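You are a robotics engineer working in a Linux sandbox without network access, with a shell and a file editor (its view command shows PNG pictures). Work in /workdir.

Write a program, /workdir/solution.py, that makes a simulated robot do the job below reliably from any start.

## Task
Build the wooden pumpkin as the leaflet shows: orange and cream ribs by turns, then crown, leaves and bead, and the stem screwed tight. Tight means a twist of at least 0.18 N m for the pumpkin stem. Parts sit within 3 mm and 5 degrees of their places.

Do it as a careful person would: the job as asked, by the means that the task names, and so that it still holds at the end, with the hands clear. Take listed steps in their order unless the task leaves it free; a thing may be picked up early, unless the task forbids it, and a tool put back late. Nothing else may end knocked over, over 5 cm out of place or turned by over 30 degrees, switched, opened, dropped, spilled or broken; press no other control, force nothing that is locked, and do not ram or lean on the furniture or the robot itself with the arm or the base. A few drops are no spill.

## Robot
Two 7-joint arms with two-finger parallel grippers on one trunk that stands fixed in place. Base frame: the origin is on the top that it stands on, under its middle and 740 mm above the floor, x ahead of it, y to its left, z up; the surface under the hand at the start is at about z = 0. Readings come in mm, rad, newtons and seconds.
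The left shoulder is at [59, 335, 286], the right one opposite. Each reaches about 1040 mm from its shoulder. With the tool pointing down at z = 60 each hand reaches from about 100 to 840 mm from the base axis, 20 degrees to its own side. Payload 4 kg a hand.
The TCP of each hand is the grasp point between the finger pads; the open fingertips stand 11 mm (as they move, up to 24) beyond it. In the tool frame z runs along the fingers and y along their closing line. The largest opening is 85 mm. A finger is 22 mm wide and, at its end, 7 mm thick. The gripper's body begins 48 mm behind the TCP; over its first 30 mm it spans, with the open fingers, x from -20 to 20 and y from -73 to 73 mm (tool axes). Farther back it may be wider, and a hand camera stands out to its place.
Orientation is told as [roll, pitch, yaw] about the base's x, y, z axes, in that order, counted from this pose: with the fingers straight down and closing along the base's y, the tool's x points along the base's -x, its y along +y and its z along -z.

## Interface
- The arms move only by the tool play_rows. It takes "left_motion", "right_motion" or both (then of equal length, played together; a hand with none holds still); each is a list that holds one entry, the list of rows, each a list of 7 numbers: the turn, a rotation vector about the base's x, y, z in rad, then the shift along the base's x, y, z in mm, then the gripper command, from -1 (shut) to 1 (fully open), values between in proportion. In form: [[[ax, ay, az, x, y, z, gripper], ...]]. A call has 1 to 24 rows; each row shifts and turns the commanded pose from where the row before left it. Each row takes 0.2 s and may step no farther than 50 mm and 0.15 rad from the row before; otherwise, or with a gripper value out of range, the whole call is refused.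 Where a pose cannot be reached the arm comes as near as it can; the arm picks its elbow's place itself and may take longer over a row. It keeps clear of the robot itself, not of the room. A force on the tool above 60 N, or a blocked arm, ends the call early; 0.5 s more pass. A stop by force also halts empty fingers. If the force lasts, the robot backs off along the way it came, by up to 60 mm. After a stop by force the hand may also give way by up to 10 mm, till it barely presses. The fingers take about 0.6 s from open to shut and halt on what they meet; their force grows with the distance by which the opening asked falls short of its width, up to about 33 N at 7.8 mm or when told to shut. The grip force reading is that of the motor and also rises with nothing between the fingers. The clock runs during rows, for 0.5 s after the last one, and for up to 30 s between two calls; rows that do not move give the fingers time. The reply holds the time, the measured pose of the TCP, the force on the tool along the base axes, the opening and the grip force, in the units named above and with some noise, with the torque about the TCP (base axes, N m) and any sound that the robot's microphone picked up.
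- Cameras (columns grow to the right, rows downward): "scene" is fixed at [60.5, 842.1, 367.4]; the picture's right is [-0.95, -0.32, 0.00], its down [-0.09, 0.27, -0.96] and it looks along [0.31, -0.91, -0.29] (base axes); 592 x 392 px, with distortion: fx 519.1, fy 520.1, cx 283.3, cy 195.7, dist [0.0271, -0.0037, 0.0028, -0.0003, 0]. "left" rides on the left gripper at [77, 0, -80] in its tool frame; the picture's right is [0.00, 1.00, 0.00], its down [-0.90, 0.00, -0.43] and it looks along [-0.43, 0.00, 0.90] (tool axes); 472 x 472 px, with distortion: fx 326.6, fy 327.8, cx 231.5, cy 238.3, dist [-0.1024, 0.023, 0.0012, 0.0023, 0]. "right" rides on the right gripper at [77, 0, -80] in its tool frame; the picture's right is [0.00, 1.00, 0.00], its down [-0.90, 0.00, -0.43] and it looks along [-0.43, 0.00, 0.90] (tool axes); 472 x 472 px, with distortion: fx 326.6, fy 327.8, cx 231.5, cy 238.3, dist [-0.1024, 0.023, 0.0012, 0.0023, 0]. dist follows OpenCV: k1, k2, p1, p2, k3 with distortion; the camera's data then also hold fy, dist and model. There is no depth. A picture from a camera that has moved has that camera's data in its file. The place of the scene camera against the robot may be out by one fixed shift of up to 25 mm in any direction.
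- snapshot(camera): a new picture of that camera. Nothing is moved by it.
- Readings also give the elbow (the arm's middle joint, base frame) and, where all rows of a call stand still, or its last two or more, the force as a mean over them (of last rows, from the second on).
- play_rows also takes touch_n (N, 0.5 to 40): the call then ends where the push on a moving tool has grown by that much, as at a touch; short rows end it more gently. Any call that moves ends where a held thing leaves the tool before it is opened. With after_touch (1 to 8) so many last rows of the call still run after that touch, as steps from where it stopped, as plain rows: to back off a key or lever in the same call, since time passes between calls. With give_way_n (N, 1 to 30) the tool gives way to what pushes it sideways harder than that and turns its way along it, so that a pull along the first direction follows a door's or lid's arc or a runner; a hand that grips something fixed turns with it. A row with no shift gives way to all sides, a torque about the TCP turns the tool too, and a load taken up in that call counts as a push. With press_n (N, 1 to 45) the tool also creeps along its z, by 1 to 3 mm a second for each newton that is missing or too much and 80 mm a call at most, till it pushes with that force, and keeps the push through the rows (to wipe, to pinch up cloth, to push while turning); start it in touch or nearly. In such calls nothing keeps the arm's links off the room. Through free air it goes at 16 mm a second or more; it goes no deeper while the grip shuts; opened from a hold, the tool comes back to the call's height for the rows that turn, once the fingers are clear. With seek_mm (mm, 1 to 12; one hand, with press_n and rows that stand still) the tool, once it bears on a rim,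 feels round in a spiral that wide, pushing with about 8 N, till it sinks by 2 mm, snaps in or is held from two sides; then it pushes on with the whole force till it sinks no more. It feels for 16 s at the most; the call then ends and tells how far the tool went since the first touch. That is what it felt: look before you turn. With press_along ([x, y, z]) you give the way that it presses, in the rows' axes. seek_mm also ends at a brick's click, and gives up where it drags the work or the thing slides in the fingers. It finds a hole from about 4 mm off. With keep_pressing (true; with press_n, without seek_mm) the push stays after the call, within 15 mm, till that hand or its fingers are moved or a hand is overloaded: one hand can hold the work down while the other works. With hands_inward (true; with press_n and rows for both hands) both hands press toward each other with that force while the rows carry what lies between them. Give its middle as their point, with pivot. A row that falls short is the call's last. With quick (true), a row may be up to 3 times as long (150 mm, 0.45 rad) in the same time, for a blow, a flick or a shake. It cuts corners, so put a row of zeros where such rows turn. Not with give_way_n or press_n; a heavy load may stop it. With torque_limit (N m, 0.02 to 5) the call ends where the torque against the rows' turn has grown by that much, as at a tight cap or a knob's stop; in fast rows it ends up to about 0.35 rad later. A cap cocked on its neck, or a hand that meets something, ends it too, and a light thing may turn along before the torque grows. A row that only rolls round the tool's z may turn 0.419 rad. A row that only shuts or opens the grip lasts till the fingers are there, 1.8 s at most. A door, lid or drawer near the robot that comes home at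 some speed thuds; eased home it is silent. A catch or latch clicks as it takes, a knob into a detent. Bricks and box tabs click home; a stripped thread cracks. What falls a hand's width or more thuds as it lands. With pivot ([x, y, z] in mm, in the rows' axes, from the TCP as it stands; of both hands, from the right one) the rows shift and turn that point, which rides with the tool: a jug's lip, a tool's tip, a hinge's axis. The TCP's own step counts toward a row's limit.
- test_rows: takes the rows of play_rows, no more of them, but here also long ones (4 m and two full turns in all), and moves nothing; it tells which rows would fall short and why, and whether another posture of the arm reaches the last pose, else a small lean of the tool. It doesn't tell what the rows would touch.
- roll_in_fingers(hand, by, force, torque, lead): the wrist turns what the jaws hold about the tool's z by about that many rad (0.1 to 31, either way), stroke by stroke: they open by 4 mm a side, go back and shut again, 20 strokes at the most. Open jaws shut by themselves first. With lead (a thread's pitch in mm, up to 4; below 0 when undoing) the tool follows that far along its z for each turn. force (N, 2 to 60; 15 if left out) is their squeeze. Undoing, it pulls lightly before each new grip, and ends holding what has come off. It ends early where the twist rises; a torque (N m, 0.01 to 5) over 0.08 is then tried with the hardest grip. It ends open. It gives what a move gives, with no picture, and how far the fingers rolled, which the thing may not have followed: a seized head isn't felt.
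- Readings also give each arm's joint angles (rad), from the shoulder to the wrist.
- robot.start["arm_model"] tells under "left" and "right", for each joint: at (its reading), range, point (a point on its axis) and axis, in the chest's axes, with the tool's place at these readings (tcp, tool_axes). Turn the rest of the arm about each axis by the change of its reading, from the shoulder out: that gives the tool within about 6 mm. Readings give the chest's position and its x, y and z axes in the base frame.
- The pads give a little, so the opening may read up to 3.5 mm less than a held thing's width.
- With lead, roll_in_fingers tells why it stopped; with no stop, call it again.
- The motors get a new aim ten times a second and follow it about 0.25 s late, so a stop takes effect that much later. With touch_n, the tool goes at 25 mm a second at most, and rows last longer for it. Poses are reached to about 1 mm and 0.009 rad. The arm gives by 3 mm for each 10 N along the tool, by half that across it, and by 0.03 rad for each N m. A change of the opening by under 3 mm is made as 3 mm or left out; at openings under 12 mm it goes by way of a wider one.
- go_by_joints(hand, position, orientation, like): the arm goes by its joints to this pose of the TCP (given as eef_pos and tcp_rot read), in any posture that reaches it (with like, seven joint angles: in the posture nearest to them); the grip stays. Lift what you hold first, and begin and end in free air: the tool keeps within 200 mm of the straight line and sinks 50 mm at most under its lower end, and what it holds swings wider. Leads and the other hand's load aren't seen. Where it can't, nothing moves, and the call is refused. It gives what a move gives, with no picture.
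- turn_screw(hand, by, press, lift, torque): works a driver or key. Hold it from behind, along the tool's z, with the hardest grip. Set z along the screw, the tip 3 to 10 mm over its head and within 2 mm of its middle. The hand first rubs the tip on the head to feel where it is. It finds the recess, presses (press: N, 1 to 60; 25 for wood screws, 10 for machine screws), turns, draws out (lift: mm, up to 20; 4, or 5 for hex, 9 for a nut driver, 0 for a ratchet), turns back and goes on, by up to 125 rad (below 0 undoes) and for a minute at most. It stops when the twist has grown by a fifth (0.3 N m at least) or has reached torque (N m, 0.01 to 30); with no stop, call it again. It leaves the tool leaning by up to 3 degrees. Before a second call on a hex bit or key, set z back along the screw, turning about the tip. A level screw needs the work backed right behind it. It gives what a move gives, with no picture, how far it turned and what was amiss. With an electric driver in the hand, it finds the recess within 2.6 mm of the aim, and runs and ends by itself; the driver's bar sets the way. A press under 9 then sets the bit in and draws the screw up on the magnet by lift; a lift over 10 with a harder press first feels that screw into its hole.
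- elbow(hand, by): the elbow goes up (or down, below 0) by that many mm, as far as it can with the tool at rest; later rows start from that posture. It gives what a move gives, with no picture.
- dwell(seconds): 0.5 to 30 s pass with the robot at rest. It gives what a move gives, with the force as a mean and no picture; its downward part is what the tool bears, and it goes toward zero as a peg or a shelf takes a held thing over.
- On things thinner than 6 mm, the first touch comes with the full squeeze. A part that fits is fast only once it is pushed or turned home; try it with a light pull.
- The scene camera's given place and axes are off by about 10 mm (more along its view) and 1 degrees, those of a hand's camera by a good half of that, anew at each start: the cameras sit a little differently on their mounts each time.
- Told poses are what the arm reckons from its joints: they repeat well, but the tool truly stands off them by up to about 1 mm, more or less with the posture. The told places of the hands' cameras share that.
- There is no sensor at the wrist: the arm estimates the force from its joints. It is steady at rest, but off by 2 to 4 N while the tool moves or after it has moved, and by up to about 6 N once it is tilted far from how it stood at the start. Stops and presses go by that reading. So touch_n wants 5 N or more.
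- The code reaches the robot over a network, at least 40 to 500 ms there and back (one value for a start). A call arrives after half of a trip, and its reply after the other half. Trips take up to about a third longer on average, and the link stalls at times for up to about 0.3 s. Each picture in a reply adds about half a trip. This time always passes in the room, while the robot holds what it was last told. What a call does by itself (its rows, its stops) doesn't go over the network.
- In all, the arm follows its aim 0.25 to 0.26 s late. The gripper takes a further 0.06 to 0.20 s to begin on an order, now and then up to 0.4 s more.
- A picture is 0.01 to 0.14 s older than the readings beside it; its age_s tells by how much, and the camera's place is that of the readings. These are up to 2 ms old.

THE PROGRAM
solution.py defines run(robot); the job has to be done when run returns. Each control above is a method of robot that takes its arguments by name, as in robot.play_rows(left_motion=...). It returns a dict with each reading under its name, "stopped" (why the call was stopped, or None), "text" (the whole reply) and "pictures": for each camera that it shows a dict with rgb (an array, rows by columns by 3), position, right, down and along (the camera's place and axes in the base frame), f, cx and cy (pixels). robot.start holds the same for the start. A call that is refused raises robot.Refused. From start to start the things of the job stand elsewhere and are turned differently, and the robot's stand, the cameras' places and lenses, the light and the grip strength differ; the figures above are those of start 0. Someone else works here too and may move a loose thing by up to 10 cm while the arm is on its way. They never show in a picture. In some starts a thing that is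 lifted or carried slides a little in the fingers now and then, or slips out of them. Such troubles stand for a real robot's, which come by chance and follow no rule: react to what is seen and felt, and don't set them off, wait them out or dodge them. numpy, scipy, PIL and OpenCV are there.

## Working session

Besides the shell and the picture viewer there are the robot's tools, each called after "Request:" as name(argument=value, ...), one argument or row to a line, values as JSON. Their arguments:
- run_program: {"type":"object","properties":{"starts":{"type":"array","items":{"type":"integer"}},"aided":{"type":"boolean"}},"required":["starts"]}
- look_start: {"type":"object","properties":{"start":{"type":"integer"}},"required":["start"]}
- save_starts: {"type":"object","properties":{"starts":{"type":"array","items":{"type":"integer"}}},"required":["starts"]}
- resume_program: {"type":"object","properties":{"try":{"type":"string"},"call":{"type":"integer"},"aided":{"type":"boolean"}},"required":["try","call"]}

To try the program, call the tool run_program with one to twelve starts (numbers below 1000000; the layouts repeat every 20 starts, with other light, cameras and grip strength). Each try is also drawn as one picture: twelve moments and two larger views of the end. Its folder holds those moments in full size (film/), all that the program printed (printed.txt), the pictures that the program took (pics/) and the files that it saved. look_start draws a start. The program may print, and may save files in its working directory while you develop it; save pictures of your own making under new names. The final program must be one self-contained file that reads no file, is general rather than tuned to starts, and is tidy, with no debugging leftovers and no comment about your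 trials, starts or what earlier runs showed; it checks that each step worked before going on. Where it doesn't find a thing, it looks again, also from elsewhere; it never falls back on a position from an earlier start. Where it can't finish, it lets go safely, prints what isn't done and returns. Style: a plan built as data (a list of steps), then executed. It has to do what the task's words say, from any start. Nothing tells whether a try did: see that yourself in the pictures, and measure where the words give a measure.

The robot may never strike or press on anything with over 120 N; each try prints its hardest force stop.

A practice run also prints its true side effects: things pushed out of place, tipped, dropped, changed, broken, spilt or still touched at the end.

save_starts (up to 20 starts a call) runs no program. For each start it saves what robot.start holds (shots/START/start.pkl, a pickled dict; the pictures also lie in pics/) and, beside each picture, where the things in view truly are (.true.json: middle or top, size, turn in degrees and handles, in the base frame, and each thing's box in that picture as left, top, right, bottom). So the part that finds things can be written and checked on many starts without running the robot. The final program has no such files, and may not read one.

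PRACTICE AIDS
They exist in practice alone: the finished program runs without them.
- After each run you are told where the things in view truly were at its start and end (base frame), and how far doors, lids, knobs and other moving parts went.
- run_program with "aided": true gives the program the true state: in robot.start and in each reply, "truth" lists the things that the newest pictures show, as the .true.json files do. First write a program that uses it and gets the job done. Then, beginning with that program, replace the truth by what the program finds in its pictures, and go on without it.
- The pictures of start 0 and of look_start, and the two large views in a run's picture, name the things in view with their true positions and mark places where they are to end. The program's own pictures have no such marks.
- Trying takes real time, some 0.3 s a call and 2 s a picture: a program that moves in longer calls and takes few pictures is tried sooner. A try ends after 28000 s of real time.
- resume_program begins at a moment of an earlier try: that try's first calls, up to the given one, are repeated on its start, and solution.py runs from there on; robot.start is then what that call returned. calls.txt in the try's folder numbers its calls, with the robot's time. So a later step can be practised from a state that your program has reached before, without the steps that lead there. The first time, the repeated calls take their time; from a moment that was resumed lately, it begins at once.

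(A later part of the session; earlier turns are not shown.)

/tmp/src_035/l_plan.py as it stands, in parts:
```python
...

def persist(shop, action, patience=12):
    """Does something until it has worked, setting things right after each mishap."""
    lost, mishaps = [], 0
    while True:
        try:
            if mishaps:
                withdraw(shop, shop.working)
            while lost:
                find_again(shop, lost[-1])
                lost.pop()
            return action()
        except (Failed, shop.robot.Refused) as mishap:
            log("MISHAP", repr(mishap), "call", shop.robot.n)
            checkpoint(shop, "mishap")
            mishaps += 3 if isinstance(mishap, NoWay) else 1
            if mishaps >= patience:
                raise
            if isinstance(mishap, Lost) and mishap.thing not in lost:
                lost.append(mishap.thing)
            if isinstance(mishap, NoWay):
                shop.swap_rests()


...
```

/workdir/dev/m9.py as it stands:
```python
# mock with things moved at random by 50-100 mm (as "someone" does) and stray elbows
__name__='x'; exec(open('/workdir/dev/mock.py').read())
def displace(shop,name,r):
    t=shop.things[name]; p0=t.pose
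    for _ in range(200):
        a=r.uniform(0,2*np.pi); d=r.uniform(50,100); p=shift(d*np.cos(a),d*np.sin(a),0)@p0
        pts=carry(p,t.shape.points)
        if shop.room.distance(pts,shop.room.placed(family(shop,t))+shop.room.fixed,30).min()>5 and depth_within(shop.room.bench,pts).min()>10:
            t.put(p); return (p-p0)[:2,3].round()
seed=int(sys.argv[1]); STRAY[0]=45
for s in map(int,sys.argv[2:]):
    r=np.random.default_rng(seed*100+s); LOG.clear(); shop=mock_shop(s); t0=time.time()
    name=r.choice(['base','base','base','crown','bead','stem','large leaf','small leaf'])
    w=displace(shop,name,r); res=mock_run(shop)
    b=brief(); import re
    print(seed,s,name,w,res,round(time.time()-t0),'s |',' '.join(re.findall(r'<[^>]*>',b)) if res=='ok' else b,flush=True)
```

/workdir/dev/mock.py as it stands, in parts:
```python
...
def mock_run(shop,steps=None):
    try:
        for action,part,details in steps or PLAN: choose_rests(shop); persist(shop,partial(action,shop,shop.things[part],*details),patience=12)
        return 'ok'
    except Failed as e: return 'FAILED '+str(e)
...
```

```bash
cd /workdir; pkill -f dev/m9.py; cat dev/drop.py dev/some.py dev/sum.py; sed -n 1,200p dev/spy.py | cut -c1-220
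```

```text
# ---- dev only: drops parts on purpose, short plan
_follow, _dropped = Hand.follow, {}
_rng = np.random.default_rng()
def follow(self, way):
    thing = self.load
    if thing and _dropped.get(thing.name, 0) < DROP_TIMES.get(thing.name, 1) and self.robot.may_drop:
        line = np.vstack([joint_line(a, b, 0.05) for a, b in zip(way, way[1:])])
        if len(line) > 8:
            k = int(_rng.integers(1, len(line) - 4)); _dropped[thing.name] = _dropped.get(thing.name, 0) + 1
            keep = lambda l: [l[0], *l[1:-1:4], l[-1]]
            _follow(self, keep(line[:k + 1]))
            log("NOTE DROP", thing.name, thing.middle, "call", self.robot.n)
            self.opening = self.width + 14; _follow(self, keep(line[k:k + 5])); self.grip(0)
            return None
    return _follow(self, way)
Hand.follow = follow
Spy.may_drop = True
DROP_TIMES = {}

DROP_TIMES = {f"{c} rib {n}": int(_rng.random() < 0.4) for c in ("orange", "cream") for n in range(1, 6)}
import sys,re,glob
for run in sys.argv[1:]:
  for d in sorted(glob.glob(f'/workdir/runs/{run}*')):
    L=open(d+'/log.txt').read().split('\n'); out=[]; cur=None
    for l in L:
        m=re.match(r'(\w[\w ]*?) (left|right) cost (\S+) to (.*) call (\d+) t (\S+)',l)
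        if m: out.append(f"\n  {m[1].replace('orange rib ','o').replace('cream rib ','c')} {m[2][0]} c{m[3]} {'' if m[4]=='base' else m[4]} @{m[5]}:"); continue
        m=re.match(r'\s+sink to (\S+) \[(.*?)\] .* (True|False)',l)
        if m: v=m[2].split(); out.append(f" ({float(v[0]):.1f},{float(v[1]):.1f},{float(v[2]):.1f})"); continue
        if l.startswith(('MISHAP','NOTE')) or l.startswith('STOPPED') or 'MOVED' in l or 'SOUND' in l or 'STOPPED' in l or 'seek' in l: out.append(' | '+re.sub(r'play_rows STOPPED: stopped in row \d+ \(\w+ hand\):|; the commanded.*|array|\s(?=\s)','',l.strip())[:110]) if 'torque grew' not in l else None
        if l.startswith('   sits'): out.append(' sits'+re.sub(r'^   sits [a-z ]+?( \d)? (\d\.\d+) .*',r'\2',l))
    print(d.split('/')[-1],''.join(out))


# ---- dev only
import pickle, time
np.set_printoptions(precision=2, suppress=True, linewidth=200)
class Spy:
    def __init__(s, robot):
        s._r = robot; s.start = robot.start; s.Refused = robot.Refused; s.shots = []; s.calls = []; s.states = {}; s.where = {}; s.n = 0; s.truth = robot.start.get('truth'); s.last = robot.start
        s.shots += [dict(cam=c, pic=p, truth=s.truth, n=0, read={k: v for k, v in robot.start.items() if k != 'pictures'}) for c, p in robot.start.get('pictures', {}).items()]
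    def __getattr__(s, name):
        def call(**k):
            r = getattr(s._r, name)(**k); s.n += 1
            if name == 'snapshot':
                s.truth = r.get('truth') or []; s.watch()
                s.shots.append(dict(cam=k['camera'], pic=r['pictures'][k['camera']], truth=s.truth, n=s.n, read={k: v for k, v in s.last.items() if k not in ('pictures', 'arm_model')}))
            elif name != 'test_rows':
                s.last = r; s.calls.append((s.n, name, k, {a: b for a, b in r.items() if a not in ('pictures', 'text')}))
                if r.get('stopped') and 'as much as was asked' not in r['stopped']: log(f'   [{s.n}] {name} STOPPED:', r['stopped'][:300])
                if 'sound' in r['text'] or 'heard' in r['text']: log(f'   [{s.n}] SOUND', [l for l in r['text'].split('\n') if 'sound' in l or 'heard' in l])
            return r
        return call
    def watch(s):
        for t in s.truth:
            if 'rib' not in t['name']:
                old = s.where.get(t['name']); c = np.array([*t['centre'], t['yaw']]); s.where[t['name']] = (s.n, c)
                if old and max(old[1][2], c[2]) < (100 if 'base' in t['name'] else 30) and (norm(old[1][:2] - c[:2]) > 4 or 'base' in t['name'] and abs(old[1][3] - c[3]) > 2): log('   MOVED', t['name'], old, s.n, c)
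    def save(s):
        pickle.dump(s.calls, open('calls.pkl', 'wb'))
        pickle.dump(s.shots, open('shots.pkl', 'wb'))

def dev_state(shop):
    L = lambda a: None if a is None else np.asarray(a).tolist()
    return dict(things={n: (L(t.place), None if t.support is None else getattr(t.support, 'name', None) or t.support.side) for n, t in shop.things.items()},
                seats={n: t.seat and (L(t.seat.place), t.seat.support.name) for n, t in shop.things.items()}, bench=L(shop.room.bench), tints=[L(h.tint) for h in shop.hands],
                hands={h.side: (L(h.aim), h.opening, L(h.mounting), h.calibrated, L(h.rest), L(h.camera), h.load and h.load.name, h.grasp and [L(h.grasp.pose), *h.grasp[1:]]) for h in shop.hands},
                wall=L(shop.room.wall), working=shop.working.side, start={k: shop.robot.start[k] for k in ('arm_model', 'chest position')},
                extra={k: L(v) for k, v in vars(shop).items() if k in ('top',)})
def checkpoint(shop, name=''):
    shop.robot.states[shop.robot.n] = dev_state(shop); pickle.dump(shop.robot.states, open('states.pkl', 'wb'))
    log('checkpoint', shop.robot.n, name, 't', shop.robot.last.get('time'))
def log(*a):
    with open('log.txt', 'a') as f: print(*a, file=f)
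def resumed_shop(robot, n, st):
    robot.n = n; r = robot.start = dict(robot.start); r.update(st['start']); r.update(robot._r.dwell(seconds=0.5)); robot.n += 1; r.update(st['start'])
    r['pictures'] = {s: dict(rgb=np.zeros((4, 4, 3)), right=[1, 0, 0], down=[0, 1, 0], along=[0, 0, 1], position=[0, 0, 0], f=1, cx=0, cy=0) for s in ('left', 'right')}
    shop = Shop(robot); A = lambda a: None if a is None else np.array(a)
    by = {**shop.things, **{h.side: h for h in shop.hands}, None: None}
    for n, (p, s) in st['things'].items(): shop.things[n].put(A(p), by[s])
    for h in shop.hands:
        a, h.opening, m, h.calibrated, r, c, l, g = st['hands'][h.side]; h.grasp = g and Grasp(A(g[0]), *g[1:]); h.aim, h.mounting, h.rest, h.camera, h.load = A(a), A(m), A(r), A(c), by[l]
    for n, v in st['seats'].items(): shop.things[n].seat = v and Spot(A(v[0]), by[v[1]])
    for h, t in zip(shop.hands, st['tints']): h.tint = A(t)
    shop.room.bench = A(st['bench']); shop.room.wall = A(st['wall']); shop.working = by[st['working']]
    choose_rests(shop)
    return shop

TRUE_NAMES = {'crown': 'crown disc', 'bead': 'wooden bead', 'stem': 'pumpkin stem', 'base': 'pumpkin base'}
def true_offset(shop, hand, pose, thing=None):
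    thing = thing or hand.load
    if thing.shape is RACK: pose, thing = pose @ RACK_SEATS[2], shop.room.on(thing)[0] if shop.room.on(thing) else thing
    middle = carry(pose, thing.shape.middle)
    tr = min([t for t in shop.robot.truth or [] if t['name'] == TRUE_NAMES.get(thing.name, thing.name.rstrip(' 12345'))], key=lambda t: norm(t['centre'] - middle), default=None)
    if tr is None: return 'TRUE ?'
    R = np.eye(3) if hand is None else hand.pose[:3, :3].T
    return f"TRUE {R @ (tr['centre'] - middle)} tilt {tr['tilt']} (mine {np.degrees(np.arccos(min(1, pose[2, 2]))):.1f}) yaw {tr['yaw']} (mine {np.degrees(yaw_of(pose)):.1f})"


def FORCE(hand): return np.array(hand.robot.last.get(hand.side + '_wrist_force', 0))
def run(robot):
    robot = Spy(robot)
    try:
        if globals().get("SURVEY_ONLY"): PLAN.clear()
        if "STATE" in globals():
            shop = resumed_shop(robot, STATE_N, STATE); globals()['survey'] = lambda shop: None
        else: shop = Shop(robot)
        build(shop); robot.save()
        if shop.room.wall is not None: stand_clear(shop)
    finally:
        robot.save()
```

```bash
cd /workdir; cat src/g_hand.py src/i_watching.py
```

```text
# ------------------------------------------------------------------ driving one hand

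GIVE = 0.3  # how far the arm yields to each newton


class Hand:
    """One arm with its gripper and its camera. The aim is the pose that the arm was last told to take."""

    def __init__(self, robot, side):
        self.robot, self.side = robot, side
        self.arm = Arm(robot.start["arm_model"][side], shift(*robot.start["chest position"]))
        self.outward = np.sign(self.arm.shoulder[1])
        self.load = self.grasp = None
        self.note(robot.start)
        self.aim, self.opening = self.pose, self.width
        self.camera = inv(self.pose) @ View(robot.start["pictures"][side], self).told
        self.mounting, self.calibrated = np.eye(4), False
        self.tint = self.rest = self.spare_rest = None

    def note(self, reply):
        """Takes in the readings of a reply, and notices a load that is gone. Tells why the call stopped, if it did."""
        reading = {key.partition("_")[2]: value for key, value in reply.items() if key.startswith(self.side)}
        self.pose = shift(*reading["eef_pos"])
        self.pose[:3, :3] = Rotation.from_euler("xyz", reading["tcp_rot"]).as_matrix() @ DOWN[:3, :3]
        self.width, self.joints, self.elbow = reading["width"], reading["joint angles"], np.array(reading["elbow"])
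        stopped = reply.get("stopped")
        if self.load and not self.opening and (self.width < self.grasp.width / 2 or "left the tool" in str(stopped)):
            thing, self.load, self.aim = self.load, None, self.pose
            thing.put(thing.pose)
            raise Lost(thing)
        return stopped

    @property
    def posture(self):
        return self.arm.inverse(self.pose[None])[0][0]

    def rows(self, poses):
        command = float(np.clip(self.opening / 42.5 - 1, -1, 1))
        return [[*turn_between(start, end).tolist(), *(end - start)[:3, 3].tolist(), command]
                for start, end in zip([self.aim, *poses], poses)]

    def play(self, poses, **options):
        """Goes through these poses, one a row. Tells why it stopped early, if it did."""
        for first in range(0, len(poses), 24):
            some = poses[first:first + 24]
            stopped = self.note(self.robot.play_rows(**{self.side + "_motion": [self.rows(some)]}, **options))
            if stopped:
                line = pose_line([self.aim, *some], 0.2)
                nearest = min(line, key=lambda pose: apart(pose, self.pose))
                self.aim = nearest if apart(nearest, self.pose) < 3 else self.pose
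                return stopped
            short = apart(some[-1], self.pose)
            self.aim = some[-1] if short < 8 else self.pose
            if short > 20:
                break
        return None

    def move(self, *corners, step=20.0, **options):
        return self.play(pose_line([self.aim, *corners], step)[1:], **options)

    def glide(self, *corners, **options):
        """A move that is meant to meet nothing."""
        if stopped := self.move(*corners, **options):
            raise Failed(stopped)

    def press(self, poses, force, **options):
        """Goes through these poses while it pushes down, and takes the push off again."""
        stopped = self.play(poses, press_n=force, press_along=[0, 0, -1], **options)
        self.aim = self.pose if stopped else shift(z=-GIVE * force) @ self.pose
        self.play([self.pose])

    def grip(self, opening):
        self.opening = opening
        self.play([self.aim])

    def follow(self, way):
        """Goes along straight lines in joint space through these postures."""
        poses = []
        for start, end in zip(way, way[1:]):
            line = self.arm.forward(joint_line(start, end, 0.008))[0]
            rows = np.cumsum([0] + [max(norm((b - a)[:3, 3]) / 40, norm(turn_between(a, b)) / 0.125)
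                                    for a, b in zip(line, line[1:])])
            marks = np.linspace(0, rows[-1], 2 + int(rows[-1]))
            poses += [line[np.abs(rows - mark).argmin()] for mark in marks]
        return self.play(poses)

    @property
    def twisted(self):
        """Whether the arm has strayed from the kind of posture that the plans reckon with."""
        return abs(self.joints[2]) > 1.4 or norm(self.arm.forward(self.posture[None])[1][0] - self.elbow) > 170

    def swing_to(self, pose):
        """Goes to a pose high in free air by the joints, ending with the elbow up; or stays, if there is no way."""
        angles = Rotation.from_matrix(pose[:3, :3] @ DOWN[:3, :3]).as_euler("xyz")
        like = self.arm.inverse(pose[None])[0][0] * self.arm.signs
        with suppress(self.robot.Refused):
            self.note(self.robot.go_by_joints(hand=self.side, position=pose[:3, 3].tolist(),
                                              orientation=angles.tolist(), like=like.tolist()))
            self.aim = pose if apart(pose, self.pose) < 5 else self.pose

    def raise_elbow(self):
        self.note(self.robot.elbow(hand=self.side, by=200))
        self.aim = self.pose

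    def wait(self, seconds=0.5):
        self.note(self.robot.dwell(seconds=seconds))

    def look(self):
        self.wait()
        if apart(self.aim, self.pose) > 2.5:
            self.aim = self.pose
        return View(self.robot.snapshot(camera=self.side)["pictures"][self.side], self)


# ------------------------------------------------------------------ measuring where things are

def family(shop, thing):
    return [thing, *shop.room.on(thing)]


def in_the_way(shop, thing):
    """Everything else that may hide a thing."""
    held = [(hand.load.shape, hand.load.pose) for hand in shop.hands if hand.load not in (None, thing)]
    held += [(finger_shape(round(hand.width)), hand.pose) for hand in shop.hands if hand.load is thing]
    return shop.room.placed(family(shop, thing)) + shop.room.fixed + held


def fit_on_bench(shop, thing, view, reach=0.0, swing=0.0):
    """Fits a thing that rests on the bench to a picture, first searching that far round its last known pose."""
    shape, others, pose = shop.room.whole(thing), in_the_way(shop, thing), thing.pose
    if thing.shape in (BASE, RACK):
        pose = level(pose)
        spread = (3, 3, 1, 0, 0, 0.05) if view.hand.calibrated else (8, 8, 8, 0.02, 0.02, 0.1)
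    else:
        spread = (3, 3, 0, 0, 0, 0.1 * (shape not in ROUND))
    if reach:
        poses = nearby_poses(pose, shape.middle, reach, swing * (spread[5] > 0), int(reach / 1.7))
        pose = best_pose(view, shape, poses, others)
    return fit_pose([view], shape, pose, spread, others)


def seen(fit):
    return fit.share > 0.5 and fit.count >= 25


# The pictures that calibrate a camera: how the tool leans and how far off the camera is.
CALIBRATION_VIEWS = [((0, 0), 290), ((-20, 0), 250), ((0, 20), 240), ((20, 0), 250), ((0, -20), 290), ((-20, 0), 240)]


def calibrate(shop, hand):
    """Finds how the hand's camera sits on its mount, from pictures of the base from several sides."""
    base, first, views, matches = shop.base, level(shop.base.pose), [], []

    def errors(guess):
        pose, mounting = first @ flat(*guess[:3]), nudge(guess[3:])
        edges = [found.weight * misfit(view, pose, found, view.told @ mounting) for view, found in zip(views, matches)]
        return np.concatenate([*edges, guess / [30, 30, 1, 3, 3, 3, 0.005, 0.005, 0.005]])

    hand.grip(85)
    guess, hand.mounting = np.zeros(9), np.eye(4)
    for lean, distance in CALIBRATION_VIEWS:
        view = look_at(shop, carry(base.pose, (0, 0, 60)), distance, leaning(lean, views), [hand], [base])
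        fit = fit_on_bench(shop, base, view, 26, SLOT_ANGLE / 2)
        log("   calibrate", hand.side, round(fit.share, 2), fit.count, fit.pose[:3, 3])
        if not seen(fit):
            raise Lost(base)
        pose = fit.pose @ turn(z=SLOT_ANGLE * round(wrap(yaw_of(base.pose) - yaw_of(fit.pose)) / SLOT_ANGLE))
        views.append(view)
        matches.append(match_edges(view, BASE, pose, in_the_way(shop, base), 0))
        for tolerance in (5.0, 0.6):
            result = least_squares(errors, guess, loss="soft_l1", f_scale=tolerance, x_scale="jac")
            guess = result.x
        base.put(first @ flat(*guess[:3]))
        hand.mounting = nudge(guess[3:])
    log("   mounting", guess[3:6], 1000 * guess[6:], np.quantile(np.abs(result.fun), 0.8))
    if np.quantile(np.abs(result.fun), 0.8) > 1.2:
        raise Failed("the pictures of the base do not agree")
    hand.calibrated = True


def measure(shop, thing, view):
    """Takes the pose of a thing on the bench from a close picture."""
    fit = fit_on_bench(shop, thing, view, 8 * (thing.shape not in (BASE, RACK)), 0.15)
    log("   measure", thing.name, round(fit.share, 2), fit.count, (inv(thing.pose) @ fit.pose)[:3, 3], 1000 * turn_between(thing.pose, fit.pose))
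    if not seen(fit):
        raise Lost(thing)
    thing.put(fit.pose)


SEAT_PLAY = (1, 1, 3, 0.03, 0.03, 0.03)


def sits(shop, thing, view):
    """Whether a part is to be seen in its seat. A leaf may droop and be turned there; its turn is noted."""
    loose, seat, others = thing.shape in LEAVES, thing.seat.pose, in_the_way(shop, thing)
    if loose:
        poses = [seat @ turn(z=yaw) @ turn(y=droop) for yaw in (0, -0.15, 0.15, -0.3, 0.3) for droop in (0, 0.14)]
        fits = [fit_pose([view], thing.shape, pose, (1, 1, 3, 0.04, 0.2, 0.1), others, seat) for pose in poses]
        fit = max(fits, key=lambda fit: fit.count)
    else:
        fit = fit_pose([view], thing.shape, seat, SEAT_PLAY, others)
    off = inv(seat) @ fit.pose
    log("   sits", thing.name, round(fit.share, 2), fit.count, carry(off, thing.shape.middle) - thing.shape.middle, 1000 * turn_between(np.eye(4), off), true_offset(shop, None, thing.seat.pose, thing))
    point = np.zeros(3) if loose else thing.shape.middle
    seated = fit.share > 0.72 and fit.count >= 20 and abs((carry(off, point) - point)[2]) < 3.5
    if seated and loose:
        thing.put(thing.seat.place @ turn(z=yaw_of(off)), thing.seat.support)
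    return seated


def slid_pose(view, thing, pads, others):
    """Of the poses to which a part can slide between the pads, the one that suits the picture best."""
    pose = thing.pose
    if thing.shape not in (RIB, STEM):
        swivels = np.linspace(-0.26, 0.26, 27) if thing.shape in LEAVES else [0]
        poses = np.array([pads @ shift(x, y) @ inv(pads) @ pose @ turn(z=swivel)
                          for x, y, swivel in itertools.product(range(-12, 13), (-1.5, 0, 1.5), swivels)])
        return best_pose(view, thing.shape, poses, others)
    for reach in (24, 5):
        parts = np.linspace(-reach, reach, 17)
        slides = np.array([shift(x, 0, z) @ turn(y=tip) for x, z, tip in itertools.product(parts, parts, parts / 65)])
        pose = best_pose(view, thing.shape, pads @ slides @ inv(pads) @ pose, others, 1 + reach / 12)
    return pose


def fit_in_hand(shop, hand, view, spread, search=False):
    """Fits the hand's load to a picture, from where it was in the fingers or after a search."""
    thing, pads, others = hand.load, hand.pose @ shift(z=fingertip(hand.width) - 8), in_the_way(shop, hand.load)
    pose = slid_pose(view, thing, pads, others) if search else thing.pose
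    fit = fit_pose([view], thing.shape, pose, spread, others, pads)
    log("   hold", thing.name, round(fit.share, 2), fit.count, (inv(pads) @ fit.pose @ inv(thing.pose) @ pads)[:3, 3], 1000 * turn_between(np.eye(4), inv(pads) @ fit.pose @ inv(thing.pose) @ pads), "width", hand.width, true_offset(shop, hand, fit.pose))
    return fit


def edge_on(hand):
    """Whether the hand holds a rib by its faces, so that its own camera sees only the rib's edge."""
    return hand.load.shape is RIB and abs(hand.load.place[1, 1]) > 0.9


def check_hold(shop, hand, view):
    """Corrects the load's pose in the fingers from the hand's own picture. Tells whether that was enough.

    Of a rib's edge only the offset across its plane is trusted; a slide within that plane is merely noticed.
    """
    thing = hand.load
    if edge_on(hand):
        fit = fit_in_hand(shop, hand, view, (2, 1, 2, 0, 0, 0))
        enough = fit.share > 0.5 and norm(carry(fit.pose, thing.shape.middle) - thing.middle) < 3.2
        fit = fit_in_hand(shop, hand, view, (0, 1, 0, 0, 0, 0))
    else:
        spread = (2, 1, 1 if thing.shape in (RIB, STEM) else 0.6, 0.015, 0.04, 0.05)
        fit = fit_in_hand(shop, hand, view, spread)
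        if fit.share < 0.8:
            searched = fit_in_hand(shop, hand, view, spread, True)
            fit = searched if searched.share > fit.share + 0.08 else fit
        enough = seen(fit)
    if seen(fit):
        thing.put(inv(hand.pose) @ fit.pose, hand)
    return enough


def look_from_side(shop, hand):
    """Measures with the other hand's camera how the load has slid, against the pads in the same picture."""
    def face_on(cameras):
        facing = np.abs(cameras[:, :3, 2] @ hand.pose[:3, 1])
        return np.where(facing > 0.72, 8 - 8 * facing, np.inf)

    thing, other = hand.load, shop.other(hand)
    view = look_at(shop, thing.middle, 230, face_on, [other])
    hand.wait()
    fit = fit_in_hand(shop, hand, view, (3, 1.5, 3, 0, 0.1, 0), True)
    tool = hand.pose @ shift(y=hand.pose[:3, 1] @ (carry(fit.pose, thing.shape.middle) - thing.middle))
    pads = fit_pose([view], pad_shape(hand.width), tool, (2, 0, 2, 0, 0, 0),
                    [(thing.shape, fit.pose), (knuckle_shape(hand.width), tool)], tool)
    log("   side pads", round(pads.share, 2), pads.count, (inv(hand.pose) @ pads.pose)[:3, 3])
    if not seen(fit):
        raise NoWay(f"the {thing.name} is not to be seen from the side")
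    thing.put(inv(pads.pose if pads.share > 0.5 and pads.count > 15 else tool) @ fit.pose, hand)


def look_over_load(shop, hand):
    """Has the other hand look at the load: where it is, else held up in front of the robot."""
    here = hand.aim
    try:
        look_from_side(shop, hand)
    except NoWay:
        poses = np.array([flat(400, 120 * hand.outward, radians(yaw), 400) @ DOWN for yaw in range(0, 360, 30)])
        costs = effort(hand, poses)[0] + 3 * np.abs(poses[:, 1, 0])
        travel(shop, hand, poses[costs.argmin()])
        with suppress(NoWay):
            look_from_side(shop, hand)
    travel(shop, hand, here)


def know_hold(shop, hand, view):
    if not check_hold(shop, hand, view) and hand.load.shape is RIB:
        look_over_load(shop, hand)
```

```bash
cd /workdir; export OMP_NUM_THREADS=1; sed -i 's/def persist(shop, action, patience=12):/def persist(shop, action, patience=18):/' src/l_plan.py; sed -i 's/,patience=12)/)/' dev/mock.py; sh dev/build.sh dev/spy.py dev/drop.py dev/some.py; rm -rf /tmp/src_036; cp -r src /tmp/src_036
```

```text
(no output)
```

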